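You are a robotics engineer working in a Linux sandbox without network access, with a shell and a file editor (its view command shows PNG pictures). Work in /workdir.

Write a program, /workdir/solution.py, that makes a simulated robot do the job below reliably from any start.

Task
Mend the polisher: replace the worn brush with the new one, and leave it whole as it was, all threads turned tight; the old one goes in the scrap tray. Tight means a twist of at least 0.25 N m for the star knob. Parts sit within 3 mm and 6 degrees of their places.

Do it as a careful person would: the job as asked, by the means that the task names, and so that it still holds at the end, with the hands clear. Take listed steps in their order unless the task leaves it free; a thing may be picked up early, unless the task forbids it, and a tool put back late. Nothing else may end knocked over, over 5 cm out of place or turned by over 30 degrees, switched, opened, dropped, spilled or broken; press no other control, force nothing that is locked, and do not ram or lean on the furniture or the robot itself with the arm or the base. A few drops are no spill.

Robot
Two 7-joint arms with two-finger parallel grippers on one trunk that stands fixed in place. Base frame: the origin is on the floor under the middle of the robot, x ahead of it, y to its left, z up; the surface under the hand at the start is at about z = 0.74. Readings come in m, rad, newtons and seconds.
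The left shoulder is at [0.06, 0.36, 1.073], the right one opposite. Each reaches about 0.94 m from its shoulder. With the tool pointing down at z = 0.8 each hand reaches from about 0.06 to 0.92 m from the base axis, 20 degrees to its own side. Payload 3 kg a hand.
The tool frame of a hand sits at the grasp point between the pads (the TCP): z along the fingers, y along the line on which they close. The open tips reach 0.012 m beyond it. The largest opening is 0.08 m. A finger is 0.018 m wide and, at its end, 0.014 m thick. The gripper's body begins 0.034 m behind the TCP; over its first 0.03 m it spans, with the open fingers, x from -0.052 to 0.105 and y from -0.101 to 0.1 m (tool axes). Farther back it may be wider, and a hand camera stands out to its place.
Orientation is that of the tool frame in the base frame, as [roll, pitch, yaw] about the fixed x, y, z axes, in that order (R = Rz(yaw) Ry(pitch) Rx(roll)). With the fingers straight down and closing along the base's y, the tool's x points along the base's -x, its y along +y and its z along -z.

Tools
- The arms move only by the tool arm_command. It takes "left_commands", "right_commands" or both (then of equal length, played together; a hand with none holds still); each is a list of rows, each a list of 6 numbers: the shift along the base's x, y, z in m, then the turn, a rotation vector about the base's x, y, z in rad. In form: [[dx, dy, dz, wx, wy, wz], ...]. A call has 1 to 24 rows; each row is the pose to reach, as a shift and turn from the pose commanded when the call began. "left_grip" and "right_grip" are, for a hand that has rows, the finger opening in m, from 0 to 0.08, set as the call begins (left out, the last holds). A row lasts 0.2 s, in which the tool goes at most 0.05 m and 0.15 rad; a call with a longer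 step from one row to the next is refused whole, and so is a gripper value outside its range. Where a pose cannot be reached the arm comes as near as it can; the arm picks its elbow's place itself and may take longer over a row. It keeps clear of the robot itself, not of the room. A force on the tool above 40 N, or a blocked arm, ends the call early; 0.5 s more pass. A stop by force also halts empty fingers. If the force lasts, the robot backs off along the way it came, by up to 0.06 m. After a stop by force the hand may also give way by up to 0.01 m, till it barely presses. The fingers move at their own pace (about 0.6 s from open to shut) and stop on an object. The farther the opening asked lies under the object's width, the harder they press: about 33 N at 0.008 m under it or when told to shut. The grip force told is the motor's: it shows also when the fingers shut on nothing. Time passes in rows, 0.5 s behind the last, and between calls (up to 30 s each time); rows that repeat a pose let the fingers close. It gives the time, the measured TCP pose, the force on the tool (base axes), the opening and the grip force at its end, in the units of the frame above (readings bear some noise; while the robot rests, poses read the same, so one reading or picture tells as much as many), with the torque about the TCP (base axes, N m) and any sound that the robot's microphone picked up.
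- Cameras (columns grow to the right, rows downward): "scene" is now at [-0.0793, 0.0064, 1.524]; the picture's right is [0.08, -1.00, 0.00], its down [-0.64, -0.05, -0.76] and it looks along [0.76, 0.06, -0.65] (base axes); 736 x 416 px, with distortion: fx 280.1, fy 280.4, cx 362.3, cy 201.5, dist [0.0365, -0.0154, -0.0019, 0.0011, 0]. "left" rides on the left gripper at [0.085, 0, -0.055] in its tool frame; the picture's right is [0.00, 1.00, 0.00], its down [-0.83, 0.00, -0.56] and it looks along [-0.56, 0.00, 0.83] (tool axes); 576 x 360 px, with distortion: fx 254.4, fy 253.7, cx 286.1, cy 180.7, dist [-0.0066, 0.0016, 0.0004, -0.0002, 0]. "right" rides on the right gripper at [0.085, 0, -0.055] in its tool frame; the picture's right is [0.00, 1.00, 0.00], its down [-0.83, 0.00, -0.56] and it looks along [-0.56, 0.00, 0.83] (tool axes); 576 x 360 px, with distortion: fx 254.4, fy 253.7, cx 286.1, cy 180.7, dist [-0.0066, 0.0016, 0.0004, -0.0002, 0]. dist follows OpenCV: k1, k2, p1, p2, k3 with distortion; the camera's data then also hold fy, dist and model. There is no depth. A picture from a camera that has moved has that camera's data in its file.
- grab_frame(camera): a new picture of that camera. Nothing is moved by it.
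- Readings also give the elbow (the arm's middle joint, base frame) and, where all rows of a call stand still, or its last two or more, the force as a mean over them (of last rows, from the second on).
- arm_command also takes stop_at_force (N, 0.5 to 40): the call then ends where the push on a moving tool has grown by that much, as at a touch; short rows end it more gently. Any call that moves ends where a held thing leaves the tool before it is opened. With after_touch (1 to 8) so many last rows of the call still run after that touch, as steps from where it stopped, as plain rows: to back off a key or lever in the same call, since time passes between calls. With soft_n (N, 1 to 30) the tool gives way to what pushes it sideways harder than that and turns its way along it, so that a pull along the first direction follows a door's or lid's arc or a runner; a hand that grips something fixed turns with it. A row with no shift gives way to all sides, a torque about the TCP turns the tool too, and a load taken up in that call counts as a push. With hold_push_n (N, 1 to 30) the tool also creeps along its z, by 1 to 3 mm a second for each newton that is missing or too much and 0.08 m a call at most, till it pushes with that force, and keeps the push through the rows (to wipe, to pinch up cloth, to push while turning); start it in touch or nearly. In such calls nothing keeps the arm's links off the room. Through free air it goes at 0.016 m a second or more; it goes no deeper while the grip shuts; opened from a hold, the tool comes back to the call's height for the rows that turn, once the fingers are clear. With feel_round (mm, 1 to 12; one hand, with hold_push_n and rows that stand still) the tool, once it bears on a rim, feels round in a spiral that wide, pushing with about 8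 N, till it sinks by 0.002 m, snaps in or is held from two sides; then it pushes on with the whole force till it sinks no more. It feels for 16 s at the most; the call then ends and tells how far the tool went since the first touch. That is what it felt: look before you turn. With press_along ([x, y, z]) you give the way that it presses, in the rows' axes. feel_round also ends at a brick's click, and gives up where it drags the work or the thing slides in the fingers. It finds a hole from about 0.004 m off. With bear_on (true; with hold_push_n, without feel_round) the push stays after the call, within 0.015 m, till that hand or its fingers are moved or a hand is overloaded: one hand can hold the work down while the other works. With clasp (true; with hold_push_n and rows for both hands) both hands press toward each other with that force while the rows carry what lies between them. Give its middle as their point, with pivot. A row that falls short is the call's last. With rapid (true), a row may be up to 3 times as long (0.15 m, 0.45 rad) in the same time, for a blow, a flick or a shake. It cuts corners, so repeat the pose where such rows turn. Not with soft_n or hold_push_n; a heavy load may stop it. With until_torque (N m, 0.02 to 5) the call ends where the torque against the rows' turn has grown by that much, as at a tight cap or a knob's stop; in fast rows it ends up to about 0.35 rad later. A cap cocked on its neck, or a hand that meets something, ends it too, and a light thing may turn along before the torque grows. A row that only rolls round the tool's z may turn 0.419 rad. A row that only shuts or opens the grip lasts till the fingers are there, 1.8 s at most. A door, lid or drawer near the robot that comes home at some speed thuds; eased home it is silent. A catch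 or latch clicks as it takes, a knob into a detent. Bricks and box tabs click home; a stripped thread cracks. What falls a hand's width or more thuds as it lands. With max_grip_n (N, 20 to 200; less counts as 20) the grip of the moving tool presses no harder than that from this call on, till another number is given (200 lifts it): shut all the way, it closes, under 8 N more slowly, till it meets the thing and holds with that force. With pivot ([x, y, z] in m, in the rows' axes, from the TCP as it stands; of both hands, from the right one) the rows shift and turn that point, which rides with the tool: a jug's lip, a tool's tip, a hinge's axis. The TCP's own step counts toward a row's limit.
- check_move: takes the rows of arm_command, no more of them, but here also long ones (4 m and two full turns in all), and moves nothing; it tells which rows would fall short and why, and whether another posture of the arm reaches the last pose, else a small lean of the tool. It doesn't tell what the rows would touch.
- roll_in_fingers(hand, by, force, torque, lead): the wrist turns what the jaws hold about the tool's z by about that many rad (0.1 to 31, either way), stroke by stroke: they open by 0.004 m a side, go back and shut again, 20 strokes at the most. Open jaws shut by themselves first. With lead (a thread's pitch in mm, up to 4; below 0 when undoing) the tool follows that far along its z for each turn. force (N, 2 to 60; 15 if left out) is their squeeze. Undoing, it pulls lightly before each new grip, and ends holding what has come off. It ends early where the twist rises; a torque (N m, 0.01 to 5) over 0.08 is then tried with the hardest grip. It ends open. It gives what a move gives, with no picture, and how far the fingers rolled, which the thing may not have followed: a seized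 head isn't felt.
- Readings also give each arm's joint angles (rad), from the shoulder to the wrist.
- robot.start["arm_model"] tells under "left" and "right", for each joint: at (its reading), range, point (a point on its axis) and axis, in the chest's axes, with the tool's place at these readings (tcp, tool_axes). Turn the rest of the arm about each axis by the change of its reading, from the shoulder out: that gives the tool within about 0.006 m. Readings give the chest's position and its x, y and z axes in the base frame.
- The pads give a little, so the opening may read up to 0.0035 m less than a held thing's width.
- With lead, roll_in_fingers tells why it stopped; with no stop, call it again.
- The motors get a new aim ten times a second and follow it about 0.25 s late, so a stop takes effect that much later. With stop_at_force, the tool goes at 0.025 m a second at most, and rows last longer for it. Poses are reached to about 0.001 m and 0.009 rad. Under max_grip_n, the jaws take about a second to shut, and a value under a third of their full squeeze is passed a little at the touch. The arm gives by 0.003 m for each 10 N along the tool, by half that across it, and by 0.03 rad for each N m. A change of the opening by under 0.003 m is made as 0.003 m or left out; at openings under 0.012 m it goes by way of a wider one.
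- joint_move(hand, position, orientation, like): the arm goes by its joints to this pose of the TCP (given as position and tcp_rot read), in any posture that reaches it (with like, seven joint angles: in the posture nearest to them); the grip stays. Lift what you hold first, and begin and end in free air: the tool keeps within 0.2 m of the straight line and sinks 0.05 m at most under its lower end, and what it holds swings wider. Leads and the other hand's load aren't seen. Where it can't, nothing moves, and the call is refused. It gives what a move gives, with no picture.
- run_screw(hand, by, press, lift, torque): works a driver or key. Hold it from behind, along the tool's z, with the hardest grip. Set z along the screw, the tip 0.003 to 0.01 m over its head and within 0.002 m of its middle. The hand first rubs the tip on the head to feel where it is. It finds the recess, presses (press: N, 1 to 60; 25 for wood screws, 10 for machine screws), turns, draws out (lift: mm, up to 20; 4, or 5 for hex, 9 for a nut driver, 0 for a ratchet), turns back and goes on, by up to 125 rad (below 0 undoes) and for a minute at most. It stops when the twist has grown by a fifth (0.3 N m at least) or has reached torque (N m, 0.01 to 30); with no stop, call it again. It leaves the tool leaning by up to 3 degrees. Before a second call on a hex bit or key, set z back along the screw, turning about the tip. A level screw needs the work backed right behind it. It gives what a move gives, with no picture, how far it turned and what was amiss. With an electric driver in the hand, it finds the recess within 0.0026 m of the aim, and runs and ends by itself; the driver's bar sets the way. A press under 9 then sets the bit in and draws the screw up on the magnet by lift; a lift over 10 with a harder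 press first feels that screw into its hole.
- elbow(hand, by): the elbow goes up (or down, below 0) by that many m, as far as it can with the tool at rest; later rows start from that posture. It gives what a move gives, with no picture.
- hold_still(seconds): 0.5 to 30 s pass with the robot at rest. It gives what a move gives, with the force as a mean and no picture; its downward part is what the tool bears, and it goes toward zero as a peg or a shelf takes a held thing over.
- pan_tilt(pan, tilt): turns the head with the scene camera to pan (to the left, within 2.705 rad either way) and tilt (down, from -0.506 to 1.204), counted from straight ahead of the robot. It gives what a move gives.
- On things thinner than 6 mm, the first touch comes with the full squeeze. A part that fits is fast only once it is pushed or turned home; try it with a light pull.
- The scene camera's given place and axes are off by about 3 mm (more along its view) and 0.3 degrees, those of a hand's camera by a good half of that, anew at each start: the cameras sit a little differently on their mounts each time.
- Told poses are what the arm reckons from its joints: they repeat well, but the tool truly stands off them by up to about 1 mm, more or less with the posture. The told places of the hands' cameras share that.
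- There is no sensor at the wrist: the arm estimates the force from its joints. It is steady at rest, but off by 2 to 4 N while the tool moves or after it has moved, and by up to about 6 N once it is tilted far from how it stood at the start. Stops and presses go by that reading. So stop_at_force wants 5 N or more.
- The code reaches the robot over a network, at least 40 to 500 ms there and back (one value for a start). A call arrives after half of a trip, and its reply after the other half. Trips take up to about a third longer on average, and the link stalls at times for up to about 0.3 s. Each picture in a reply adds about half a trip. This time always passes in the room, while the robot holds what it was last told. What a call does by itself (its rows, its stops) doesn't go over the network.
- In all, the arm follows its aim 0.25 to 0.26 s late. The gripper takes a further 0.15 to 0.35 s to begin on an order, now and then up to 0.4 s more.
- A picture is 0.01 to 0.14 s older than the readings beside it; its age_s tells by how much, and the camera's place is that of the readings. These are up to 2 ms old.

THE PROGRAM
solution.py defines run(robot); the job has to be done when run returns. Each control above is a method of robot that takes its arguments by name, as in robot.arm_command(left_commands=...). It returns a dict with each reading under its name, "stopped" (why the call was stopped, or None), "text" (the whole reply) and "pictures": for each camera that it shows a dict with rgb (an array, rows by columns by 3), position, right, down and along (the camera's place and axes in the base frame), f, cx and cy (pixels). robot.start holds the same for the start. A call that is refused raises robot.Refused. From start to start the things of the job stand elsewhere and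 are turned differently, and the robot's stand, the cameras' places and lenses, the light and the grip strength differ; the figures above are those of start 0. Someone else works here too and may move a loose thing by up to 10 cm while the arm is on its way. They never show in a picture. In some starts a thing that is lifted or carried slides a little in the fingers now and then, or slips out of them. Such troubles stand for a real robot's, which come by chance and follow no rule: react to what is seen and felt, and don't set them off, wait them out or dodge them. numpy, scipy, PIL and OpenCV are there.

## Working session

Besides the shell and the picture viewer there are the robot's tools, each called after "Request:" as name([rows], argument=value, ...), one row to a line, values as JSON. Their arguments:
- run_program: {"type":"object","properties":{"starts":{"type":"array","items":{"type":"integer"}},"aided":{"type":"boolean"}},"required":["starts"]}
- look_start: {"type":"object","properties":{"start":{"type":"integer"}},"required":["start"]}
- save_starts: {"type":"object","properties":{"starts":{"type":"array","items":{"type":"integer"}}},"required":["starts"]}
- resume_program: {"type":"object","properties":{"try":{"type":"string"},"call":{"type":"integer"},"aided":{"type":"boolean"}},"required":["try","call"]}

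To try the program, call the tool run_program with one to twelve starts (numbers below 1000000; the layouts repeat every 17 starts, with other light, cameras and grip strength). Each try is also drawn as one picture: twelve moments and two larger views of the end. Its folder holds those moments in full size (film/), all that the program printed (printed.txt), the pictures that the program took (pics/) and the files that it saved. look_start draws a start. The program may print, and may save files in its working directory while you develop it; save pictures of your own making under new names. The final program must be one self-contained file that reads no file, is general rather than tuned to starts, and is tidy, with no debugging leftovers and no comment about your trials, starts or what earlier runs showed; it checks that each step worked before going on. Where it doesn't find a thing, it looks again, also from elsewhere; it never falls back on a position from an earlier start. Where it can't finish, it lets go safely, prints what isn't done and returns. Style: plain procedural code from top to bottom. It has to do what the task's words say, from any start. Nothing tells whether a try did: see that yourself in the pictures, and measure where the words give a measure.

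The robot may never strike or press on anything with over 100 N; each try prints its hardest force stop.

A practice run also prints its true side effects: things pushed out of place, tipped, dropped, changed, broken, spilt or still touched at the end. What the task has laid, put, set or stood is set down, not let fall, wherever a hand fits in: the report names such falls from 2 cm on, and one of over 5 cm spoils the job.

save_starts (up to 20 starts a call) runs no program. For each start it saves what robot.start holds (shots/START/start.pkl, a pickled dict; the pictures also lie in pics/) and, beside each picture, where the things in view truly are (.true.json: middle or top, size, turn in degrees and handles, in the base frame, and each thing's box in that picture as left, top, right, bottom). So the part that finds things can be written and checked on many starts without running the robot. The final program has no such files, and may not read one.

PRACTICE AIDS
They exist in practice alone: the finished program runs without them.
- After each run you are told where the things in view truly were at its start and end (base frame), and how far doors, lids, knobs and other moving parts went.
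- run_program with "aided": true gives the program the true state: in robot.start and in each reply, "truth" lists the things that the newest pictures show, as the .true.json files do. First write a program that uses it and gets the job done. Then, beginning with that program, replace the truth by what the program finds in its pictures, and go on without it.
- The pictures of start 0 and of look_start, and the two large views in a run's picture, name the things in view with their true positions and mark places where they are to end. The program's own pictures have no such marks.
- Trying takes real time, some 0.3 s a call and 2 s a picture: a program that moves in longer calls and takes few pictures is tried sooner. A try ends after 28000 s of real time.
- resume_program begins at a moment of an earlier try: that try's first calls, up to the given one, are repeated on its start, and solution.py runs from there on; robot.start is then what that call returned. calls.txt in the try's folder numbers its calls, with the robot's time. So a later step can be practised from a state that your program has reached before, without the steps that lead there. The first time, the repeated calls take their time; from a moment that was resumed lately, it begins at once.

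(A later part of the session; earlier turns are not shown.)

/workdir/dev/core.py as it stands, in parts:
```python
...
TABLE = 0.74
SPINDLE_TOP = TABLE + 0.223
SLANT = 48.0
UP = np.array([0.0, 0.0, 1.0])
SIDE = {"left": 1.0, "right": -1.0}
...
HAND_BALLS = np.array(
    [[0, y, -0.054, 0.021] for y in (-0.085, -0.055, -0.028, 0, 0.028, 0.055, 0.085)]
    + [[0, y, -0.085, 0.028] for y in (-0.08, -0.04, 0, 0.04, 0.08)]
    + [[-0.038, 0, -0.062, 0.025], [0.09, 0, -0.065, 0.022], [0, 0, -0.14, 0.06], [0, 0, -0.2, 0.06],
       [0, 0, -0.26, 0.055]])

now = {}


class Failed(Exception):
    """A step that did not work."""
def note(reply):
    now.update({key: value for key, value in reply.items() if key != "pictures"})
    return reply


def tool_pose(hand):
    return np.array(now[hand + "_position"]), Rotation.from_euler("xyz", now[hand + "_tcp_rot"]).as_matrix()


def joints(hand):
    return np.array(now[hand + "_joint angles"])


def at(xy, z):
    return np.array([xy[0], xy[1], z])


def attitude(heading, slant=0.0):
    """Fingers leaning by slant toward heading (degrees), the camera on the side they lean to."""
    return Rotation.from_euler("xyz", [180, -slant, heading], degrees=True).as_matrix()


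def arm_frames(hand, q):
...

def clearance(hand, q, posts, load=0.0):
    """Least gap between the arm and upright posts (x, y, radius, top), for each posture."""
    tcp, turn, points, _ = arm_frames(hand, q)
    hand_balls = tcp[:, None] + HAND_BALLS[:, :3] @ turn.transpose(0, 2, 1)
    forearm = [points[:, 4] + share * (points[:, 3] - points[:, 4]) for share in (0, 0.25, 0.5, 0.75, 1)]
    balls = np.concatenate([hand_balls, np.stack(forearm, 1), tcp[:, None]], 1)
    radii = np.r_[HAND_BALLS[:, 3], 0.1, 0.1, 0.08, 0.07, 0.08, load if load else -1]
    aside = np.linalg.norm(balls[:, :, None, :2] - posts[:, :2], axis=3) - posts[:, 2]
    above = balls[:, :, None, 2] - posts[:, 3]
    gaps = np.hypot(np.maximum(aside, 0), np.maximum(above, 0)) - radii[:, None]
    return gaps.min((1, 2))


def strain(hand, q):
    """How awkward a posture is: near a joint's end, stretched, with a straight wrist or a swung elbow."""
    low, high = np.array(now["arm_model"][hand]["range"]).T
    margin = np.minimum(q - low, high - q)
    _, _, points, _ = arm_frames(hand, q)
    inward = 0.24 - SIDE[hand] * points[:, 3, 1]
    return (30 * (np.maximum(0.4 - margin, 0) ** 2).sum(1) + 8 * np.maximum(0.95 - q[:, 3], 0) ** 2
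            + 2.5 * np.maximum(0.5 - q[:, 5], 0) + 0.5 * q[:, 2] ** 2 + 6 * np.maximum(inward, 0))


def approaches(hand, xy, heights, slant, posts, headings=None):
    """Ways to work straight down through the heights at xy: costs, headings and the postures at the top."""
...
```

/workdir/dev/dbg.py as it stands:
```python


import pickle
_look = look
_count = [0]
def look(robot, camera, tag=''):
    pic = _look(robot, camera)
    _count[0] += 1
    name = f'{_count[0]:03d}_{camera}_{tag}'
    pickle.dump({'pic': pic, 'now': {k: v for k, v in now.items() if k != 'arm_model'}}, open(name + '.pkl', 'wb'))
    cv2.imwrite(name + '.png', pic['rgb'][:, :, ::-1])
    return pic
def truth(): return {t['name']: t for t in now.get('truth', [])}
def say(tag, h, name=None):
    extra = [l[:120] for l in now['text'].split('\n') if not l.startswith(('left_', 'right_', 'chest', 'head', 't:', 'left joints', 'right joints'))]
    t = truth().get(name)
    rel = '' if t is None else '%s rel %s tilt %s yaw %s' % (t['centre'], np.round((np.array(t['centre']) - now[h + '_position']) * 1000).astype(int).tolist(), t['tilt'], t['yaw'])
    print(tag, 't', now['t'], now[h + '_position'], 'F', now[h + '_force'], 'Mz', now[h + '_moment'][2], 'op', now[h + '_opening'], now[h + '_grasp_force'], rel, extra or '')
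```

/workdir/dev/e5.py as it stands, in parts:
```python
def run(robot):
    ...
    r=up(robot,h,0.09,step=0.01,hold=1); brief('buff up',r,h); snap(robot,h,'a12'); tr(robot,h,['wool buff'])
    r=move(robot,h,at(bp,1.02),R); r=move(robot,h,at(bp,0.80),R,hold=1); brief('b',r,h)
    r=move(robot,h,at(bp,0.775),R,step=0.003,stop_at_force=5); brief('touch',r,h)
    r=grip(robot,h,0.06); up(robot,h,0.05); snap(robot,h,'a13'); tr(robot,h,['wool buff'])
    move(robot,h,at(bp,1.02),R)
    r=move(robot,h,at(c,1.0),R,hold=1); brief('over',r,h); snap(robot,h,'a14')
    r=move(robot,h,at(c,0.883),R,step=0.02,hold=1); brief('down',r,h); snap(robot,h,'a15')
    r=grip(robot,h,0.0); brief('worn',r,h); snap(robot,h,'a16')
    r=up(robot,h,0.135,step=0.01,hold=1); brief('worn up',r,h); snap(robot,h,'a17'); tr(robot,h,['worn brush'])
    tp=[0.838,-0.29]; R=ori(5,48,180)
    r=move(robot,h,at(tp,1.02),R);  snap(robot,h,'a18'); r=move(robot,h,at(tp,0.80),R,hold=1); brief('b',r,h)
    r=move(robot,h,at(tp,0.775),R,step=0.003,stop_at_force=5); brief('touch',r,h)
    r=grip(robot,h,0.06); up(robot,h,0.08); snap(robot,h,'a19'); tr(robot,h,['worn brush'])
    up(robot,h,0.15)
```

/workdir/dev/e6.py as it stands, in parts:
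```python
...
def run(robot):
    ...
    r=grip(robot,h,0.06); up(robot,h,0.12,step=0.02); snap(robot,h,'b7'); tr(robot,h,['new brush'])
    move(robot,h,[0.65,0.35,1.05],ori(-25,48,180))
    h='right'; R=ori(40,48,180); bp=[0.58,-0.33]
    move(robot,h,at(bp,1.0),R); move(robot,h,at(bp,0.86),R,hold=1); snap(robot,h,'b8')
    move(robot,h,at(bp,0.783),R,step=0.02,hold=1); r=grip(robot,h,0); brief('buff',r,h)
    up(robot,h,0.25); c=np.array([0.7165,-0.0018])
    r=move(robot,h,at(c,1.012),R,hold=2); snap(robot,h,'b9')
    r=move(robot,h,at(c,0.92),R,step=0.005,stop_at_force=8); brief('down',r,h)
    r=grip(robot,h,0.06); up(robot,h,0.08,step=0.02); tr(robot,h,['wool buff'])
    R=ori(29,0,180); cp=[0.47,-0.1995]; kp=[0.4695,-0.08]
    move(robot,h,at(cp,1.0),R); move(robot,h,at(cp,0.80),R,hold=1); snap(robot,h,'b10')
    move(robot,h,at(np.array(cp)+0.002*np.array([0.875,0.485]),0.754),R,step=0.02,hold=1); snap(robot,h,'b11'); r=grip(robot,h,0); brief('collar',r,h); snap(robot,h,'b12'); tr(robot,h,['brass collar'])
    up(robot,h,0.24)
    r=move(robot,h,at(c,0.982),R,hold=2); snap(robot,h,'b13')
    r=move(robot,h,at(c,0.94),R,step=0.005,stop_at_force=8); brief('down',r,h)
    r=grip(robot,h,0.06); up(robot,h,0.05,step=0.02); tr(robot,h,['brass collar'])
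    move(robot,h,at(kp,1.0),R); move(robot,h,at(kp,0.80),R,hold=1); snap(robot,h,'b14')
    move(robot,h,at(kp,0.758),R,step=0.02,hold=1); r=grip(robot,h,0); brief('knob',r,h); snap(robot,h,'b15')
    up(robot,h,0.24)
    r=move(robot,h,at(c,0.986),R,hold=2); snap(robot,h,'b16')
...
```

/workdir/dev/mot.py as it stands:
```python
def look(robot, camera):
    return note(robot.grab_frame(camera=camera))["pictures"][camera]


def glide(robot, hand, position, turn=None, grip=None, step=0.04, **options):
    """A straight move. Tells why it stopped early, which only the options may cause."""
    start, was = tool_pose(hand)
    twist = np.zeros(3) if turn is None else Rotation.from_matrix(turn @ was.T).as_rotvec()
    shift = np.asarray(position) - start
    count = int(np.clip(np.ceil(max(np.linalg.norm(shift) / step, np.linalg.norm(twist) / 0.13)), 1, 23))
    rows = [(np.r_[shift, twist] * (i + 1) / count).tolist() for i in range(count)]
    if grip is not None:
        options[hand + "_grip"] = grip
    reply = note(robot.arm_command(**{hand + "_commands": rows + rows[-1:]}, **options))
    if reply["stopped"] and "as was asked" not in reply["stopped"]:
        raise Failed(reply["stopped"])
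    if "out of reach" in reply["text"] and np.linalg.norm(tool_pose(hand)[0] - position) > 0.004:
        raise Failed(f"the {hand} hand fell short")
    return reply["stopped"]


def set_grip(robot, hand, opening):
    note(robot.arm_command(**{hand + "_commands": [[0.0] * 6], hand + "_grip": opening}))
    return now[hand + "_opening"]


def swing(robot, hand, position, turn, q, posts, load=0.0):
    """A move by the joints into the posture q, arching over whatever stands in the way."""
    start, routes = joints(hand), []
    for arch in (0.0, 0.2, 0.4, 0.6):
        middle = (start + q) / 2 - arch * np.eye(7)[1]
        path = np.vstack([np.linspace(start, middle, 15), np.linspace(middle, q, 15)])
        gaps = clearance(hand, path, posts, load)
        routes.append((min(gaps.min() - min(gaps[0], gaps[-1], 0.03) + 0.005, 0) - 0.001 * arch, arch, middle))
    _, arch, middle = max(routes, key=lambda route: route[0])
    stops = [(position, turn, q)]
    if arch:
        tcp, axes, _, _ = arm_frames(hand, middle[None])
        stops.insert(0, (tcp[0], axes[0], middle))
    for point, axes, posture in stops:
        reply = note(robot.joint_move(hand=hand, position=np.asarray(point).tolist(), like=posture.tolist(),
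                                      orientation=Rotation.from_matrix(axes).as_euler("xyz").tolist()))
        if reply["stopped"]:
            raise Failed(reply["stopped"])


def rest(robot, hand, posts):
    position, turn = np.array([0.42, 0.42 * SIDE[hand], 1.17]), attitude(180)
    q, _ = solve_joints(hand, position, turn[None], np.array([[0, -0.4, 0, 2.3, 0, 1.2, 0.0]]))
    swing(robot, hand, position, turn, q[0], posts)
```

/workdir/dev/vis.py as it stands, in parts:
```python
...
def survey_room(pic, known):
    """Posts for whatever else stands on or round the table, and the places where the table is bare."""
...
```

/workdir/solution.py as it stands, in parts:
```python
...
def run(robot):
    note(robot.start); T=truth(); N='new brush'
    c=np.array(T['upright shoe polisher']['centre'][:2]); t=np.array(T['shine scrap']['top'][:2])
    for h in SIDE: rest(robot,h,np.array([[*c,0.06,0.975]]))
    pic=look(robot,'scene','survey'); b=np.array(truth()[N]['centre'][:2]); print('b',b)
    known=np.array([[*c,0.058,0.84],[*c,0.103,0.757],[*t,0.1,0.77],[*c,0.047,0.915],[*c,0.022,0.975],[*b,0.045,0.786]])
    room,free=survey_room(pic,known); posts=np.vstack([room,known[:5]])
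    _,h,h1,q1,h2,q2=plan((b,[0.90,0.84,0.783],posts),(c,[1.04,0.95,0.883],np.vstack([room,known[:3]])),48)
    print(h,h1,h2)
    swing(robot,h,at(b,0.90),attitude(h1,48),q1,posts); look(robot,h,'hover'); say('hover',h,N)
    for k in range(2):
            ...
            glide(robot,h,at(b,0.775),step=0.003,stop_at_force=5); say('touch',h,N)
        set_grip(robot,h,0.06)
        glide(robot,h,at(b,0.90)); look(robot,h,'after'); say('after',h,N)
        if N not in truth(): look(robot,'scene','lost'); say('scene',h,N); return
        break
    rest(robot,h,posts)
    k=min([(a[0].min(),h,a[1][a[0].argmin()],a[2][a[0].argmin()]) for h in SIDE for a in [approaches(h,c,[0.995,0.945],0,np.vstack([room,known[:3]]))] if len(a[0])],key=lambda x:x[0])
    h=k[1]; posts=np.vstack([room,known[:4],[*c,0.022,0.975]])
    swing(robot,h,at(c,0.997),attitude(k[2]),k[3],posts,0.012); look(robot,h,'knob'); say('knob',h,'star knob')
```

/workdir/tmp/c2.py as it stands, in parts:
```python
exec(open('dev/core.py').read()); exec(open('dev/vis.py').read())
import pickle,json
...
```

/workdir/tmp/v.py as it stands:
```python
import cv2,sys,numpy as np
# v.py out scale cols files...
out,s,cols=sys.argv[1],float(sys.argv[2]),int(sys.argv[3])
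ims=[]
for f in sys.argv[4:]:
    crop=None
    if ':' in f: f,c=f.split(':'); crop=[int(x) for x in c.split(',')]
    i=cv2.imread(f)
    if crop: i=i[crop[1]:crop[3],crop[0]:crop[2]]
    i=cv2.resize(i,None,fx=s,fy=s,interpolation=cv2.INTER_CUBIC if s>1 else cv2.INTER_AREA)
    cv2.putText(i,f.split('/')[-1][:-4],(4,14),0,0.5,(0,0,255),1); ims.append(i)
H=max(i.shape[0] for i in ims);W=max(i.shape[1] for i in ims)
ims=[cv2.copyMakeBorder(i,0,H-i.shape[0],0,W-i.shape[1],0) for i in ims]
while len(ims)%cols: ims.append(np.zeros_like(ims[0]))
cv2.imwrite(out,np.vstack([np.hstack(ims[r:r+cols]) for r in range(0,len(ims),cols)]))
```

```bash
cd /workdir; cat runs/008_start12/calls.txt; cat > tmp/c3.py <<'E'
for f in ['core','vis','mot']: exec(open(f'dev/{f}.py').read())
import pickle,glob
np.set_printoptions(precision=3,suppress=True,linewidth=170)
note(pickle.load(open('shots/12/start.pkl','rb')))
d=pickle.load(open(glob.glob('runs/008_start12/001*.pkl')[0],'rb')); now.update(d['now'])
c=np.array([0.691,0.164]); b=np.array([0.695,-0.012]); t=np.array([0.73,-0.248])
known=np.array([[*c,0.058,0.84],[*c,0.103,0.757],[*t,0.1,0.77],[*c,0.047,0.915],[*c,0.022,0.975],[*b,0.045,0.786]])
room,free=survey_room(d['pic'],known); posts=np.vstack([room,known[:5]])
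a=approaches('left',b,[0.9,0.84,0.783],48,posts); s=np.abs(a[1]-14.64)<1
start=joints('left')
for q in a[2][s][np.argsort(a[0][s])[:2]]:
  print('q',q)
  for arch in (0,0.2,0.4):
    middle=(start+q)/2-arch*np.eye(7)[1]
    path=np.vstack([np.linspace(start,middle,15),np.linspace(middle,q,15)])
    tcp,turn,_,_=arm_frames('left',path)
    tips=np.stack([tcp+turn@np.array([0,y,0.005]) for y in(-0.047,0.047)],1)
    gap=np.hypot(np.maximum(np.linalg.norm(tips[...,:2]-c,axis=2)-0.022,0),np.maximum(tips[...,2]-0.973,0)).min()
    print(arch,'balls',clearance('left',path,posts).min().round(3),'finger centre to knob',gap.round(3))
E
python3 tmp/c3.py; cd runs/008_start12; python3 ../../tmp/v.py ../../tmp/a.png 1 2 film/06*.png:200,60,560,300 film/11*.png:200,60,560,300; ls film
```

```text
1 1.6 s joint_move
2 4.3 s joint_move
3 4.5 s grab_frame
4 8.7 s joint_move
q [ 0.25   0.693  0.425  1.704 -1.561  0.791 -1.167]
0 balls 0.031 finger centre to knob 0.0
0.2 balls 0.041 finger centre to knob 0.027
0.4 balls 0.048 finger centre to knob 0.049
q [ 0.222  0.701  0.462  1.704 -1.579  0.808 -1.167]
0 balls 0.031 finger centre to knob 0.0
0.2 balls 0.041 finger centre to knob 0.026
0.4 balls 0.048 finger centre to knob 0.048
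00_0s.png
01_0s.png
02_0s.png
03_5s.png
04_5s.png
05_5s.png
06_5s.png
07_5s.png
08_5s.png
09_9s.png
10_9s.png
11_9s.png[ WARN:0@0.007] global loadsave.cpp:275 findDecoder imread_('film/06*.png'): can't open/read file: check file path/integrity
Traceback (most recent call last):
  File "/workdir/runs/008_start12/../../tmp/v.py", line 9, in <module>
    if crop: i=i[crop[1]:crop[3],crop[0]:crop[2]]
               ~^^^^^^^^^^^^^^^^^^^^^^^^^^^^^^^^^
TypeError: 'NoneType' object is not subscriptable
```

View /workdir/tmp/a.png

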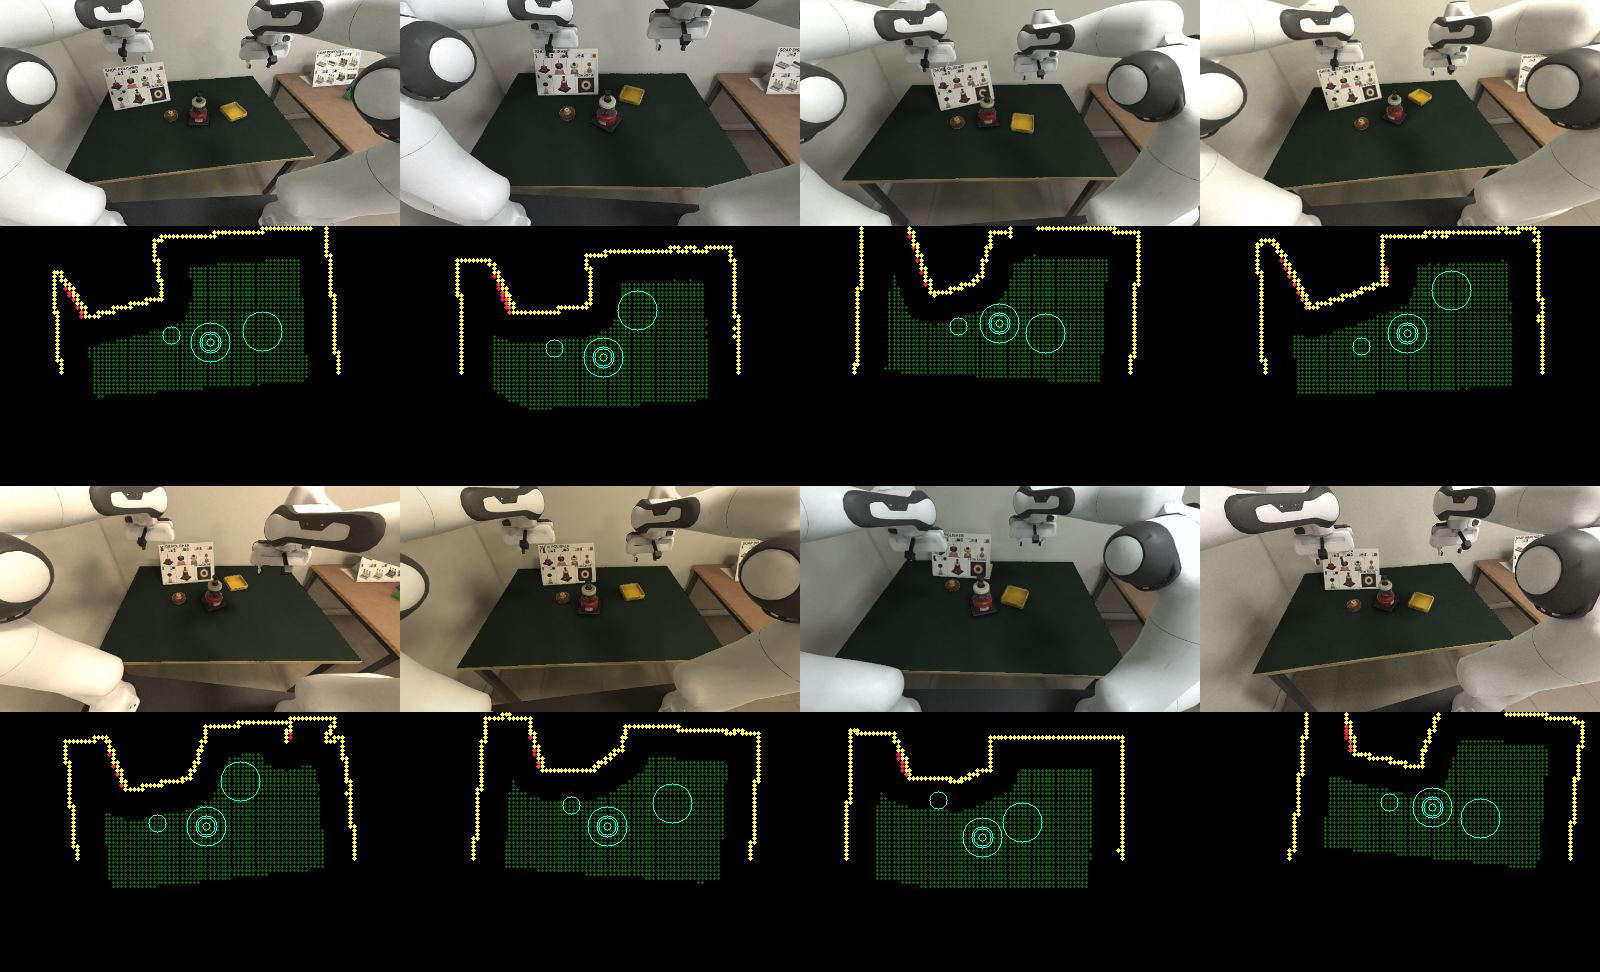

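```bash
cd /workdir; python3 - <<'E'
s=open('dev/core.py').read()
old=s[s.index("def clearance"):s.index("def strain")]
new='''def clearance(hand, q, posts, reach=None):
    """Least gap between the arm and upright posts (x, y, radius, top), for each posture.

    With reach, the fingers count too, and a ball of that radius between them."""
    tcp, turn, points, _ = arm_frames(hand, q)
    shape = HAND_BALLS if reach is None else np.vstack([HAND_BALLS, FINGER_BALLS, [0, 0, 0, reach]])
    forearm = [points[:, 4] + share * (points[:, 3] - points[:, 4]) for share in (0, 0.25, 0.5, 0.75, 1)]
    balls = np.concatenate([tcp[:, None] + shape[:, :3] @ turn.transpose(0, 2, 1), np.stack(forearm, 1)], 1)
    radii = np.r_[shape[:, 3], 0.1, 0.1, 0.08, 0.07, 0.08]
    aside = np.linalg.norm(balls[:, :, None, :2] - posts[:, :2], axis=3) - posts[:, 2]
    above = balls[:, :, None, 2] - posts[:, 3]
    gaps = np.hypot(np.maximum(aside, 0), np.maximum(above, 0)) - radii[:, None]
    return gaps.min((1, 2))


'''
s=s.replace(old,new)
s=s.replace("now = {}\n","FINGER_BALLS = np.array([[0, y, z, 0.013] for y in (-0.047, -0.023, 0.023, 0.047) for z in (0, -0.022)])\n\nnow = {}\n")
open('dev/core.py','w').write(s)
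s=open('dev/mot.py').read()
old=s[s.index("def swing"):s.index("    stops = [")]
new='''def swing(robot, hand, position, turn, q, posts, reach=0.012):
    """A move by the joints into the posture q, arching over whatever stands in the way."""
    start = joints(hand)
    for arch in (0.0, 0.15, 0.3, 0.45, 0.6):
        middle = (start + q) / 2 - arch * np.eye(7)[1]
        path = np.vstack([np.linspace(start, middle, 25), np.linspace(middle, q, 25)])
        gaps = clearance(hand, path, posts, reach)
        if (gaps > np.minimum(np.linspace(gaps[0], gaps[-1], 50), 0.035) - 0.006).all():
            break
    else:
        raise Failed(f"no clear way for the {hand} hand")
'''
s=s.replace(old,new)
open('dev/mot.py','w').write(s)
s=open('dev/dbg.py').read()
s=s.replace("    print(tag,","    log(tag,").replace("def truth()","def log(*a):\n    with open('log.txt', 'a') as f: print(*a, file=f)\ndef truth()").replace("'right joints'))]","'right joints', 'taken'))]").replace("l[:120]","l[:90]")
open('dev/dbg.py','w').write(s)
E
cat > dev/e8.py <<'E'


PITCH = 0.0015
PARTS = {
    "star knob": dict(height=0.023, radius=0.022, width=0.040, hold=0.0185, slant=0, seat=TABLE + 0.210),
    "brass collar": dict(height=0.018, radius=0.014, width=0.027, hold=0.0155, slant=0, seat=TABLE + 0.192),
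    "wool buff": dict(height=0.046, radius=0.044, width=0.030, hold=0.043, slant=SLANT, seat=TABLE + 0.146),
    "worn brush": dict(height=0.046, radius=0.044, width=0.030, hold=0.043, slant=SLANT, seat=TABLE + 0.100),
    "new brush": dict(height=0.046, radius=0.044, width=0.030, hold=0.043, slant=SLANT, seat=TABLE + 0.100),
}
W = {}
def posts_now(skip=None, stack=True):
    c, t = W['c'], W['t']
    P = [[*c, 0.058, 0.84], [*c, 0.103, 0.757]]
    if skip != 'tray': P.append([*t, 0.1, 0.77])
    if stack:
        P += [[*c, 0.008, SPINDLE_TOP]] + [[*c, PARTS[n]['radius'], PARTS[n]['seat'] + PARTS[n]['height']] for n in W['stack']]
    P += [[*xy, PARTS[n]['radius'], TABLE + PARTS[n]['height']] for n, xy in W['lying'].items() if n != skip]
    return np.vstack([W['room'], P])
def top_of(n): return SPINDLE_TOP + PARTS[n]['hold'] + 0.015
def site(h, n, xy=None, skip=None):
    p = PARTS[n]
    if xy is None: return approaches(h, W['c'], [top_of(n), p['seat'] + p['hold']], p['slant'], posts_now(n, False))
    return approaches(h, xy, [0.98, 0.88, TABLE + p['hold']], p['slant'], posts_now(skip or n))
def pair(hands, n, xy, skip=None):
    best = (np.inf,)
    for h in hands:
        a, b = site(h, n), site(h, n, xy, skip)
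        if len(a[0]) == 0 or len(b[0]) == 0: continue
        C = a[0][:, None] + b[0][None] + 0.8 * np.linalg.norm(a[2][:, None] - b[2][None], axis=2)
        C = C + 0.1 * np.linalg.norm(a[2] - joints(h), axis=1)[:, None]
        i, j = np.unravel_index(C.argmin(), C.shape)
        if C[i, j] < best[0]: best = (C[i, j], h, attitude(a[1][i], PARTS[n]['slant']), a[2][i], attitude(b[1][j], PARTS[n]['slant']), b[2][j])
    log('plan', n, best[:2], np.round(best[3], 1), np.round(best[5], 1))
    h = best[1]
    if W.get('active') not in (None, h): rest(robot_, W['active'], posts_now())
    W['active'] = h
    return best[1:]
def park_spot(h):
    free = W['free']; P = posts_now()[len(W['room']):]
    gap = (np.linalg.norm(free[:, None] - P[:, :2], axis=2) - P[:, 2]).min(1)
    r = np.linalg.norm(free - [0.06, 0.36 * SIDE[h]], axis=1)
    cost = np.linalg.norm(free - W['c'], axis=1) + 3 * np.maximum(0.5 - r, 0) + 3 * np.maximum(r - 0.65, 0) + 10 * np.maximum(0.11 - gap, 0) + 3 * np.maximum(free[:, 0] - W['c'][0] + 0.05, 0)
    return free[cost.argmin()]
def roll(robot, h, ang, lead=0.0, grip=None, **kw):
    n = int(np.ceil(abs(ang) / 0.41))
    rows = [[0.0] * 6] * (4 if grip else 0) + [[0, 0, -lead * ang / 6.283 * (i + 1) / n, 0, 0, -ang * (i + 1) / n] for i in range(n)]
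    if grip: kw[h + '_grip'] = grip
    return note(robot.arm_command(**{h + '_commands': rows}, **kw))
def room_to_roll(h, sign):
    return (1.6 - joints(h)[6]) if -SIDE[h] * sign > 0 else (joints(h)[6] + 3.1)
def tpos(n): return np.array(truth()[n]['centre'][:2])
def set_down(robot, h, n, xy, turn, q, floor=TABLE):
    p = PARTS[n]
    swing(robot, h, at(xy, 0.98), turn, q, posts_now(), p['hold'] + 0.01); say('carried', h, n)
    glide(robot, h, at(xy, floor + p['hold'] + 0.01), turn); look(robot, h, 'low'); say('low', h, n)
    glide(robot, h, at(xy, floor + p['hold'] - 0.008), step=0.003, stop_at_force=5); say('touch', h, n)
    set_grip(robot, h, 0.06); glide(robot, h, at(xy, 0.98)); say('laid', h, n)
def take_off(robot, h, n, turn, q):
    p = PARTS[n]; c = W['c']
    swing(robot, h, at(c, top_of(n)), turn, q, posts_now()); look(robot, h, 'above_' + n[-4:]); say('above', h, n)
    glide(robot, h, at(c, p['seat'] + p['hold']), turn, step=0.02, grip=0.06); set_grip(robot, h, 0); look(robot, h, 'gripped_' + n[-4:]); say('gripped', h, n)
    glide(robot, h, at(c, top_of(n)), step=0.012); look(robot, h, 'off_' + n[-4:]); say('off', h, n); W['stack'].remove(n)
def pick(robot, h, n, turn, q):
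    p = PARTS[n]; xy = W['lying'][n]
    swing(robot, h, at(xy, 0.98), turn, q, posts_now()); look(robot, h, 'high_' + n[-4:]); say('high', h, n)
    for k in range(3):
        xy = tpos(n); glide(robot, h, at(xy, TABLE + p['height'] + 0.04), turn, grip=0.06); look(robot, h, 'near_' + n[-4:]); say('near', h, n)
        if np.linalg.norm(tpos(n) - xy) < 0.002: break
    glide(robot, h, at(xy, TABLE + p['hold']), turn, step=0.02); set_grip(robot, h, 0); look(robot, h, 'picked_' + n[-4:]); say('picked', h, n)
    del W['lying'][n]; glide(robot, h, at(xy, 0.98), turn); say('lifted', h, n)
def put_on(robot, h, n, turn, q):
    p = PARTS[n]; c = W['c']
    swing(robot, h, at(c, top_of(n)), turn, q, posts_now(), p['hold'] + 0.005); look(robot, h, 'brought_' + n[-4:]); say('brought', h, n)
    if now[h + '_opening'] < 0.01: raise Failed('lost ' + n)
    rng = np.random.default_rng(int(c[0] * 1000) + len(n)); a = rng.uniform(0, 6.28)
    for off in (rng.choice([0.0015, 0.002, 0.0025, 0.003]), 0):
        aim = tool_pose(h)[0][:2] + c - tpos(n) + off * np.array([np.cos(a), np.sin(a)])
        glide(robot, h, at(aim, SPINDLE_TOP + p['hold'] + 0.004), turn); say('aim off %.1f %s' % (off * 1000, (tpos(n) - c).round(3)), h, n)
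        s = glide(robot, h, at(aim, SPINDLE_TOP + p['hold'] - 0.012), step=0.003, stop_at_force=8); say('enter depth %.1f' % (1000 * (SPINDLE_TOP + p['hold'] - tool_pose(h)[0][2])), h, n)
        if tool_pose(h)[0][2] < SPINDLE_TOP + p['hold'] - 0.003: break
        glide(robot, h, at(aim, SPINDLE_TOP + p['hold'] + 0.004))
    aim = aim - off * np.array([np.cos(a), np.sin(a)])
    if n == 'star knob':
        glide(robot, h, at(aim, tool_pose(h)[0][2])); return
    glide(robot, h, at(aim, tool_pose(h)[0][2] - 0.002))
    glide(robot, h, at(aim, p['seat'] + p['hold'] - 0.006), step=0.005, stop_at_force=10); say('seat', h, n)
    set_grip(robot, h, 0.06); glide(robot, h, at(aim, top_of(n)), step=0.02); look(robot, h, 'on_' + n[-4:]); say('on', h, n); W['stack'].append(n)
def job(robot):
    global robot_; robot_ = robot
    note(robot.start); T = truth(); K = 'star knob'
    c = W['c'] = tpos('upright shoe polisher'); t = W['t'] = np.array(T['shine scrap']['top'][:2])
    for h in SIDE: rest(robot, h, np.array([[*c, 0.06, 0.975]]))
    pic = look(robot, 'scene', 'survey'); W['lying'] = {'new brush': tpos('new brush')}; W['stack'] = ['worn brush', 'wool buff', 'brass collar', K]
    W['room'] = np.zeros((0, 4)); W['room'], W['free'] = survey_room(pic, posts_now())
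    A = 'left' if c[1] > 0 else 'right'
    spot = park_spot(A); h, t1, q1, t2, q2 = pair([A], K, spot)
    swing(robot, h, at(c, top_of(K)), t1, q1, posts_now()); look(robot, h, 'knob1'); say('knob', h, K)
    roll(robot, h, room_to_roll(h, 1), grip=0.06); look(robot, h, 'knob2'); say('knob', h, K)
    glide(robot, h, at(c, PARTS[K]['seat'] + PARTS[K]['hold']), step=0.02)
    total = 0
    for k in range(14):
        set_grip(robot, h, 0); say('grip', h, K); ang = room_to_roll(h, -1); total += ang
        roll(robot, h, -ang, PITCH); say('undo %.1f q %s' % (total, joints(h).round(2)), h, K)
        if total > 34:
            p = tool_pose(h)[0]; s = glide(robot, h, p + 0.008 * UP, step=0.004, stop_at_force=8); say('pull', h, K)
            if not s: break
            glide(robot, h, p)
        roll(robot, h, room_to_roll(h, 1), grip=0.06)
    glide(robot, h, at(c, top_of(K)), step=0.012); look(robot, h, 'off_knob'); say('off', h, K); W['stack'].remove(K)
    set_down(robot, h, K, spot, t2, q2); W['lying'][K] = spot
    for n in ('brass collar', 'wool buff'):
        spot = park_spot(A); h, t1, q1, t2, q2 = pair([A], n, spot)
        take_off(robot, h, n, t1, q1); set_down(robot, h, n, spot, t2, q2); W['lying'][n] = spot
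    n = 'worn brush'; t = t - 0.012 * (t - [0.06, -0.36]) / np.linalg.norm(t - [0.06, -0.36])
    h, t1, q1, t2, q2 = pair(SIDE, n, t, 'tray'); take_off(robot, h, n, t1, q1); set_down(robot, h, n, t, t2, q2, TABLE + 0.004); look(robot, h, 'tray')
    for n in ('new brush', 'wool buff', 'brass collar', K):
        h, t1, q1, t2, q2 = pair(SIDE if n == 'new brush' else [A], n, W['lying'][n])
        if n == 'new brush':
            look(robot, 'scene', 'mid'); swing(robot, h, at(c, top_of(n)), t1, q1, posts_now()); look(robot, h, 'bare')
        pick(robot, h, n, t2, q2); put_on(robot, h, n, t1, q1)
    total = 0
    while total < 30:
        ang = min(room_to_roll(h, 1), 30.1 - total); total += ang
        if ang > 0.1: r = roll(robot, h, ang, PITCH, until_torque=0.6); say('turn %.1f' % total, h, K)
        if total >= 30 or now['stopped']: break
        roll(robot, h, -room_to_roll(h, -1), grip=0.06); set_grip(robot, h, 0); say('grip', h, K)
    for k in range(3):
        note(robot.roll_in_fingers(hand=h, by=15, lead=1.5, torque=0.4)); say('tighten', h, K)
        if now['stopped']: break
    glide(robot, h, at(c, top_of(K)), step=0.02); look(robot, h, 'done'); say('done', h, K)
    W['stack'].append(K); rest(robot, h, posts_now()); look(robot, 'scene', 'end')
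def run(robot):
    try: job(robot)
    except Exception as e:
        import traceback; log(traceback.format_exc()); print('FAILED', repr(e)[:200])
E
cat dev/core.py dev/vis.py dev/mot.py dev/dbg.py dev/e8.py > solution.py; python3 -m pyflakes solution.py 2>&1 | head -5
```

```text
python3.13: No module named pyflakes
```

Request:
run_program(starts=[104,105,108,109,114,117], aided=true)

```text
start 104: the program ran to its end; ended at 288 s after 161 calls; force stops 0; side effects: none; picture: runs/009_start104/film.png
truly, at the start (base frame, m): upright shoe polisher middle [0.595, -0.016, 0.851], turned -121.0 degrees; new brush middle [0.636, 0.226, 0.763], turned -179.0 degrees; wool buff middle [0.595, -0.016, 0.909], turned -121.0 degrees; brass collar middle [0.595, -0.016, 0.941], turned -121.0 degrees; star knob middle [0.595, -0.016, 0.961], turned -121.0 degrees; worn brush middle [0.595, -0.016, 0.863], turned -121.0 degrees; shine scrap top [0.83, -0.186, 0.744], turned -110.0 degrees; leaflet middle [0.921, 0.26, 0.873], turned -85.0 degrees
truly, at the end (base frame, m): upright shoe polisher middle [0.595, -0.016, 0.851], turned -121.0 degrees; new brush middle [0.595, -0.016, 0.863], turned 159.0 degrees; wool buff middle [0.595, -0.016, 0.909], turned -121.0 degrees; brass collar middle [0.595, -0.016, 0.941], turned -120.0 degrees; star knob middle [0.515, 0.195, 0.752], turned 29.0 degrees; worn brush middle [0.819, -0.19, 0.767], turned -171.0 degrees; shine scrap top [0.83, -0.186, 0.744], turned -110.0 degrees
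FAILED Failed('stopped in row 6 (right hand): the held thing left the tool; the commanded pose is now the measured one')

start 105: the program ran to its end; ended at 111 s after 53 calls; force stops 0; side effects: none; picture: runs/009_start105/film.png
truly, at the start (base frame, m): upright shoe polisher middle [0.718, 0.094, 0.851], turned -71.0 degrees; new brush middle [0.679, 0.288, 0.763], turned 32.0 degrees; wool buff middle [0.718, 0.094, 0.909], turned -71.0 degrees; brass collar middle [0.718, 0.094, 0.941], turned -71.0 degrees; star knob middle [0.718, 0.094, 0.961], turned -71.0 degrees; worn brush middle [0.718, 0.094, 0.863], turned -71.0 degrees; shine scrap top [0.892, -0.228, 0.744], turned -53.0 degrees
truly, at the end (base frame, m): upright shoe polisher middle [0.718, 0.094, 0.851], turned -71.0 degrees; new brush middle [0.679, 0.288, 0.763], turned 32.0 degrees; wool buff middle [0.718, 0.094, 0.909], turned -71.0 degrees; brass collar middle [0.718, 0.094, 0.941], turned -55.0 degrees; star knob middle [0.56, -0.05, 0.751], turned -86.0 degrees; worn brush middle [0.718, 0.094, 0.863], turned -71.0 degrees; shine scrap top [0.892, -0.228, 0.744], turned -53.0 degrees; leaflet middle [0.976, 0.24, 0.873], turned -80.0 degrees; scrap tray middle [0.892, -0.228, 0.755], turned -53.0 degrees
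FAILED Failed('stopped in row 5 (left hand): the held thing left the tool; the commanded pose is now the measured one')

start 108: the program ran to its end; ended at 373 s after 194 calls; force stops 0; side effects: none; picture: runs/009_start108/film.png
truly, at the start (base frame, m): upright shoe polisher middle [0.791, 0.119, 0.851], turned -145.0 degrees; new brush middle [0.824, 0.294, 0.763], turned -3.0 degrees; wool buff middle [0.791, 0.119, 0.909], turned -145.0 degrees; brass collar middle [0.791, 0.119, 0.941], turned -145.0 degrees; star knob middle [0.791, 0.119, 0.961], turned -145.0 degrees; worn brush middle [0.791, 0.119, 0.863], turned -145.0 degrees; shine scrap top [0.932, -0.19, 0.744], turned -111.0 degrees
truly, at the end (base frame, m): upright shoe polisher middle [0.791, 0.118, 0.851], turned -144.0 degrees; new brush middle [0.791, 0.119, 0.863], turned -9.0 degrees; wool buff middle [0.791, 0.119, 0.909], turned -146.0 degrees; brass collar middle [0.791, 0.119, 0.941], turned -138.0 degrees; star knob middle [0.791, 0.118, 0.961], turned -81.0 degrees; worn brush middle [0.919, -0.192, 0.767], turned -166.0 degrees; shine scrap top [0.932, -0.19, 0.744], turned -111.0 degrees

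start 109: the program ran to its end; ended at 173 s after 82 calls; force stops 0; side effects: shine motor is still touched; picture: runs/009_start109/film.png
truly, at the start (base frame, m): upright shoe polisher middle [0.765, 0.002, 0.851], turned -86.0 degrees; new brush middle [0.749, 0.206, 0.763], turned -179.0 degrees; wool buff middle [0.765, 0.002, 0.909], turned -86.0 degrees; brass collar middle [0.765, 0.002, 0.941], turned -86.0 degrees; star knob middle [0.765, 0.002, 0.961], turned -86.0 degrees; worn brush middle [0.765, 0.002, 0.863], turned -86.0 degrees; shine scrap top [0.715, -0.229, 0.744], turned -105.0 degrees
truly, at the end (base frame, m): upright shoe polisher middle [0.764, 0.002, 0.851], turned -86.0 degrees; new brush middle [0.749, 0.206, 0.763], turned -179.0 degrees; wool buff middle [0.6, 0.251, 0.763], turned -43.0 degrees; brass collar middle [0.56, -0.05, 0.749], turned -99.0 degrees; star knob middle [0.58, 0.11, 0.751], turned -8.0 degrees; worn brush middle [0.764, 0.002, 0.863], turned -90.0 degrees; shine scrap top [0.715, -0.229, 0.744], turned -105.0 degrees; scrap tray middle [0.715, -0.229, 0.755], turned -105.0 degrees; leaflet middle [1.047, 0.171, 0.873], turned -73.0 degrees
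FAILED Failed('stopped in row 6 (right hand): the held thing left the tool; the commanded pose is now the measured one')

start 114: the program ran to its end; ended at 422 s after 199 calls; force stops 0; side effects: none; picture: runs/009_start114/film.png
truly, at the start (base frame, m): upright shoe polisher middle [0.691, 0.164, 0.851], turned -95.0 degrees; new brush middle [0.695, -0.012, 0.763], turned 9.0 degrees; wool buff middle [0.691, 0.164, 0.909], turned -95.0 degrees; brass collar middle [0.691, 0.164, 0.941], turned -95.0 degrees; star knob middle [0.691, 0.164, 0.961], turned -95.0 degrees; worn brush middle [0.691, 0.164, 0.863], turned -95.0 degrees; shine scrap top [0.73, -0.248, 0.744], turned -120.0 degrees
truly, at the end (base frame, m): upright shoe polisher middle [0.69, 0.165, 0.851], turned -96.0 degrees; new brush middle [0.69, 0.165, 0.863], turned -10.0 degrees; wool buff middle [0.69, 0.165, 0.909], turned -111.0 degrees; brass collar middle [0.69, 0.165, 0.941], turned -87.0 degrees; star knob middle [0.69, 0.165, 0.961], turned 77.0 degrees; worn brush middle [0.718, -0.249, 0.767], turned -94.0 degrees; shine scrap top [0.73, -0.248, 0.744], turned -120.0 degrees

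start 117: the program ran to its end; ended at 97 s after 44 calls; force stops 1, the hardest at 40 N; side effects: shine knob is still touched; picture: runs/009_start117/film.png
truly, at the start (base frame, m): upright shoe polisher middle [0.774, -0.163, 0.851], turned -39.0 degrees; new brush middle [0.798, 0.053, 0.763], turned 85.0 degrees; wool buff middle [0.774, -0.163, 0.909], turned -39.0 degrees; brass collar middle [0.774, -0.163, 0.941], turned -39.0 degrees; star knob middle [0.774, -0.163, 0.961], turned -39.0 degrees; worn brush middle [0.774, -0.163, 0.863], turned -39.0 degrees; shine scrap top [0.716, -0.401, 0.744], turned -129.0 degrees
truly, at the end (base frame, m): upright shoe polisher middle [0.774, -0.163, 0.851], turned -39.0 degrees; new brush middle [0.798, 0.053, 0.763], turned 85.0 degrees; wool buff middle [0.774, -0.163, 0.909], turned -39.0 degrees; brass collar middle [0.774, -0.163, 0.941], turned -39.0 degrees; star knob middle [0.561, -0.17, 0.752], turned -54.0 degrees; worn brush middle [0.774, -0.163, 0.863], turned -39.0 degrees; shine scrap top [0.716, -0.401, 0.744], turned -129.0 degrees; scrap tray middle [0.716, -0.401, 0.755], turned -129.0 degrees
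FAILED Failed('stopped in row 4 (right hand): the force on the tool passed its limit at 40 N (the readings are from after the stop); the commanded pose is now the measured one')
```

```bash
cd /workdir; ls -d runs/009*; wc -l runs/009*/log.txt
```

```text
runs/009_start104
runs/009_start105
runs/009_start108
runs/009_start109
runs/009_start114
runs/009_start117
  102 runs/009_start104/log.txt
   45 runs/009_start105/log.txt
  109 runs/009_start108/log.txt
   61 runs/009_start109/log.txt
  112 runs/009_start114/log.txt
   40 runs/009_start117/log.txt
  469 total
```

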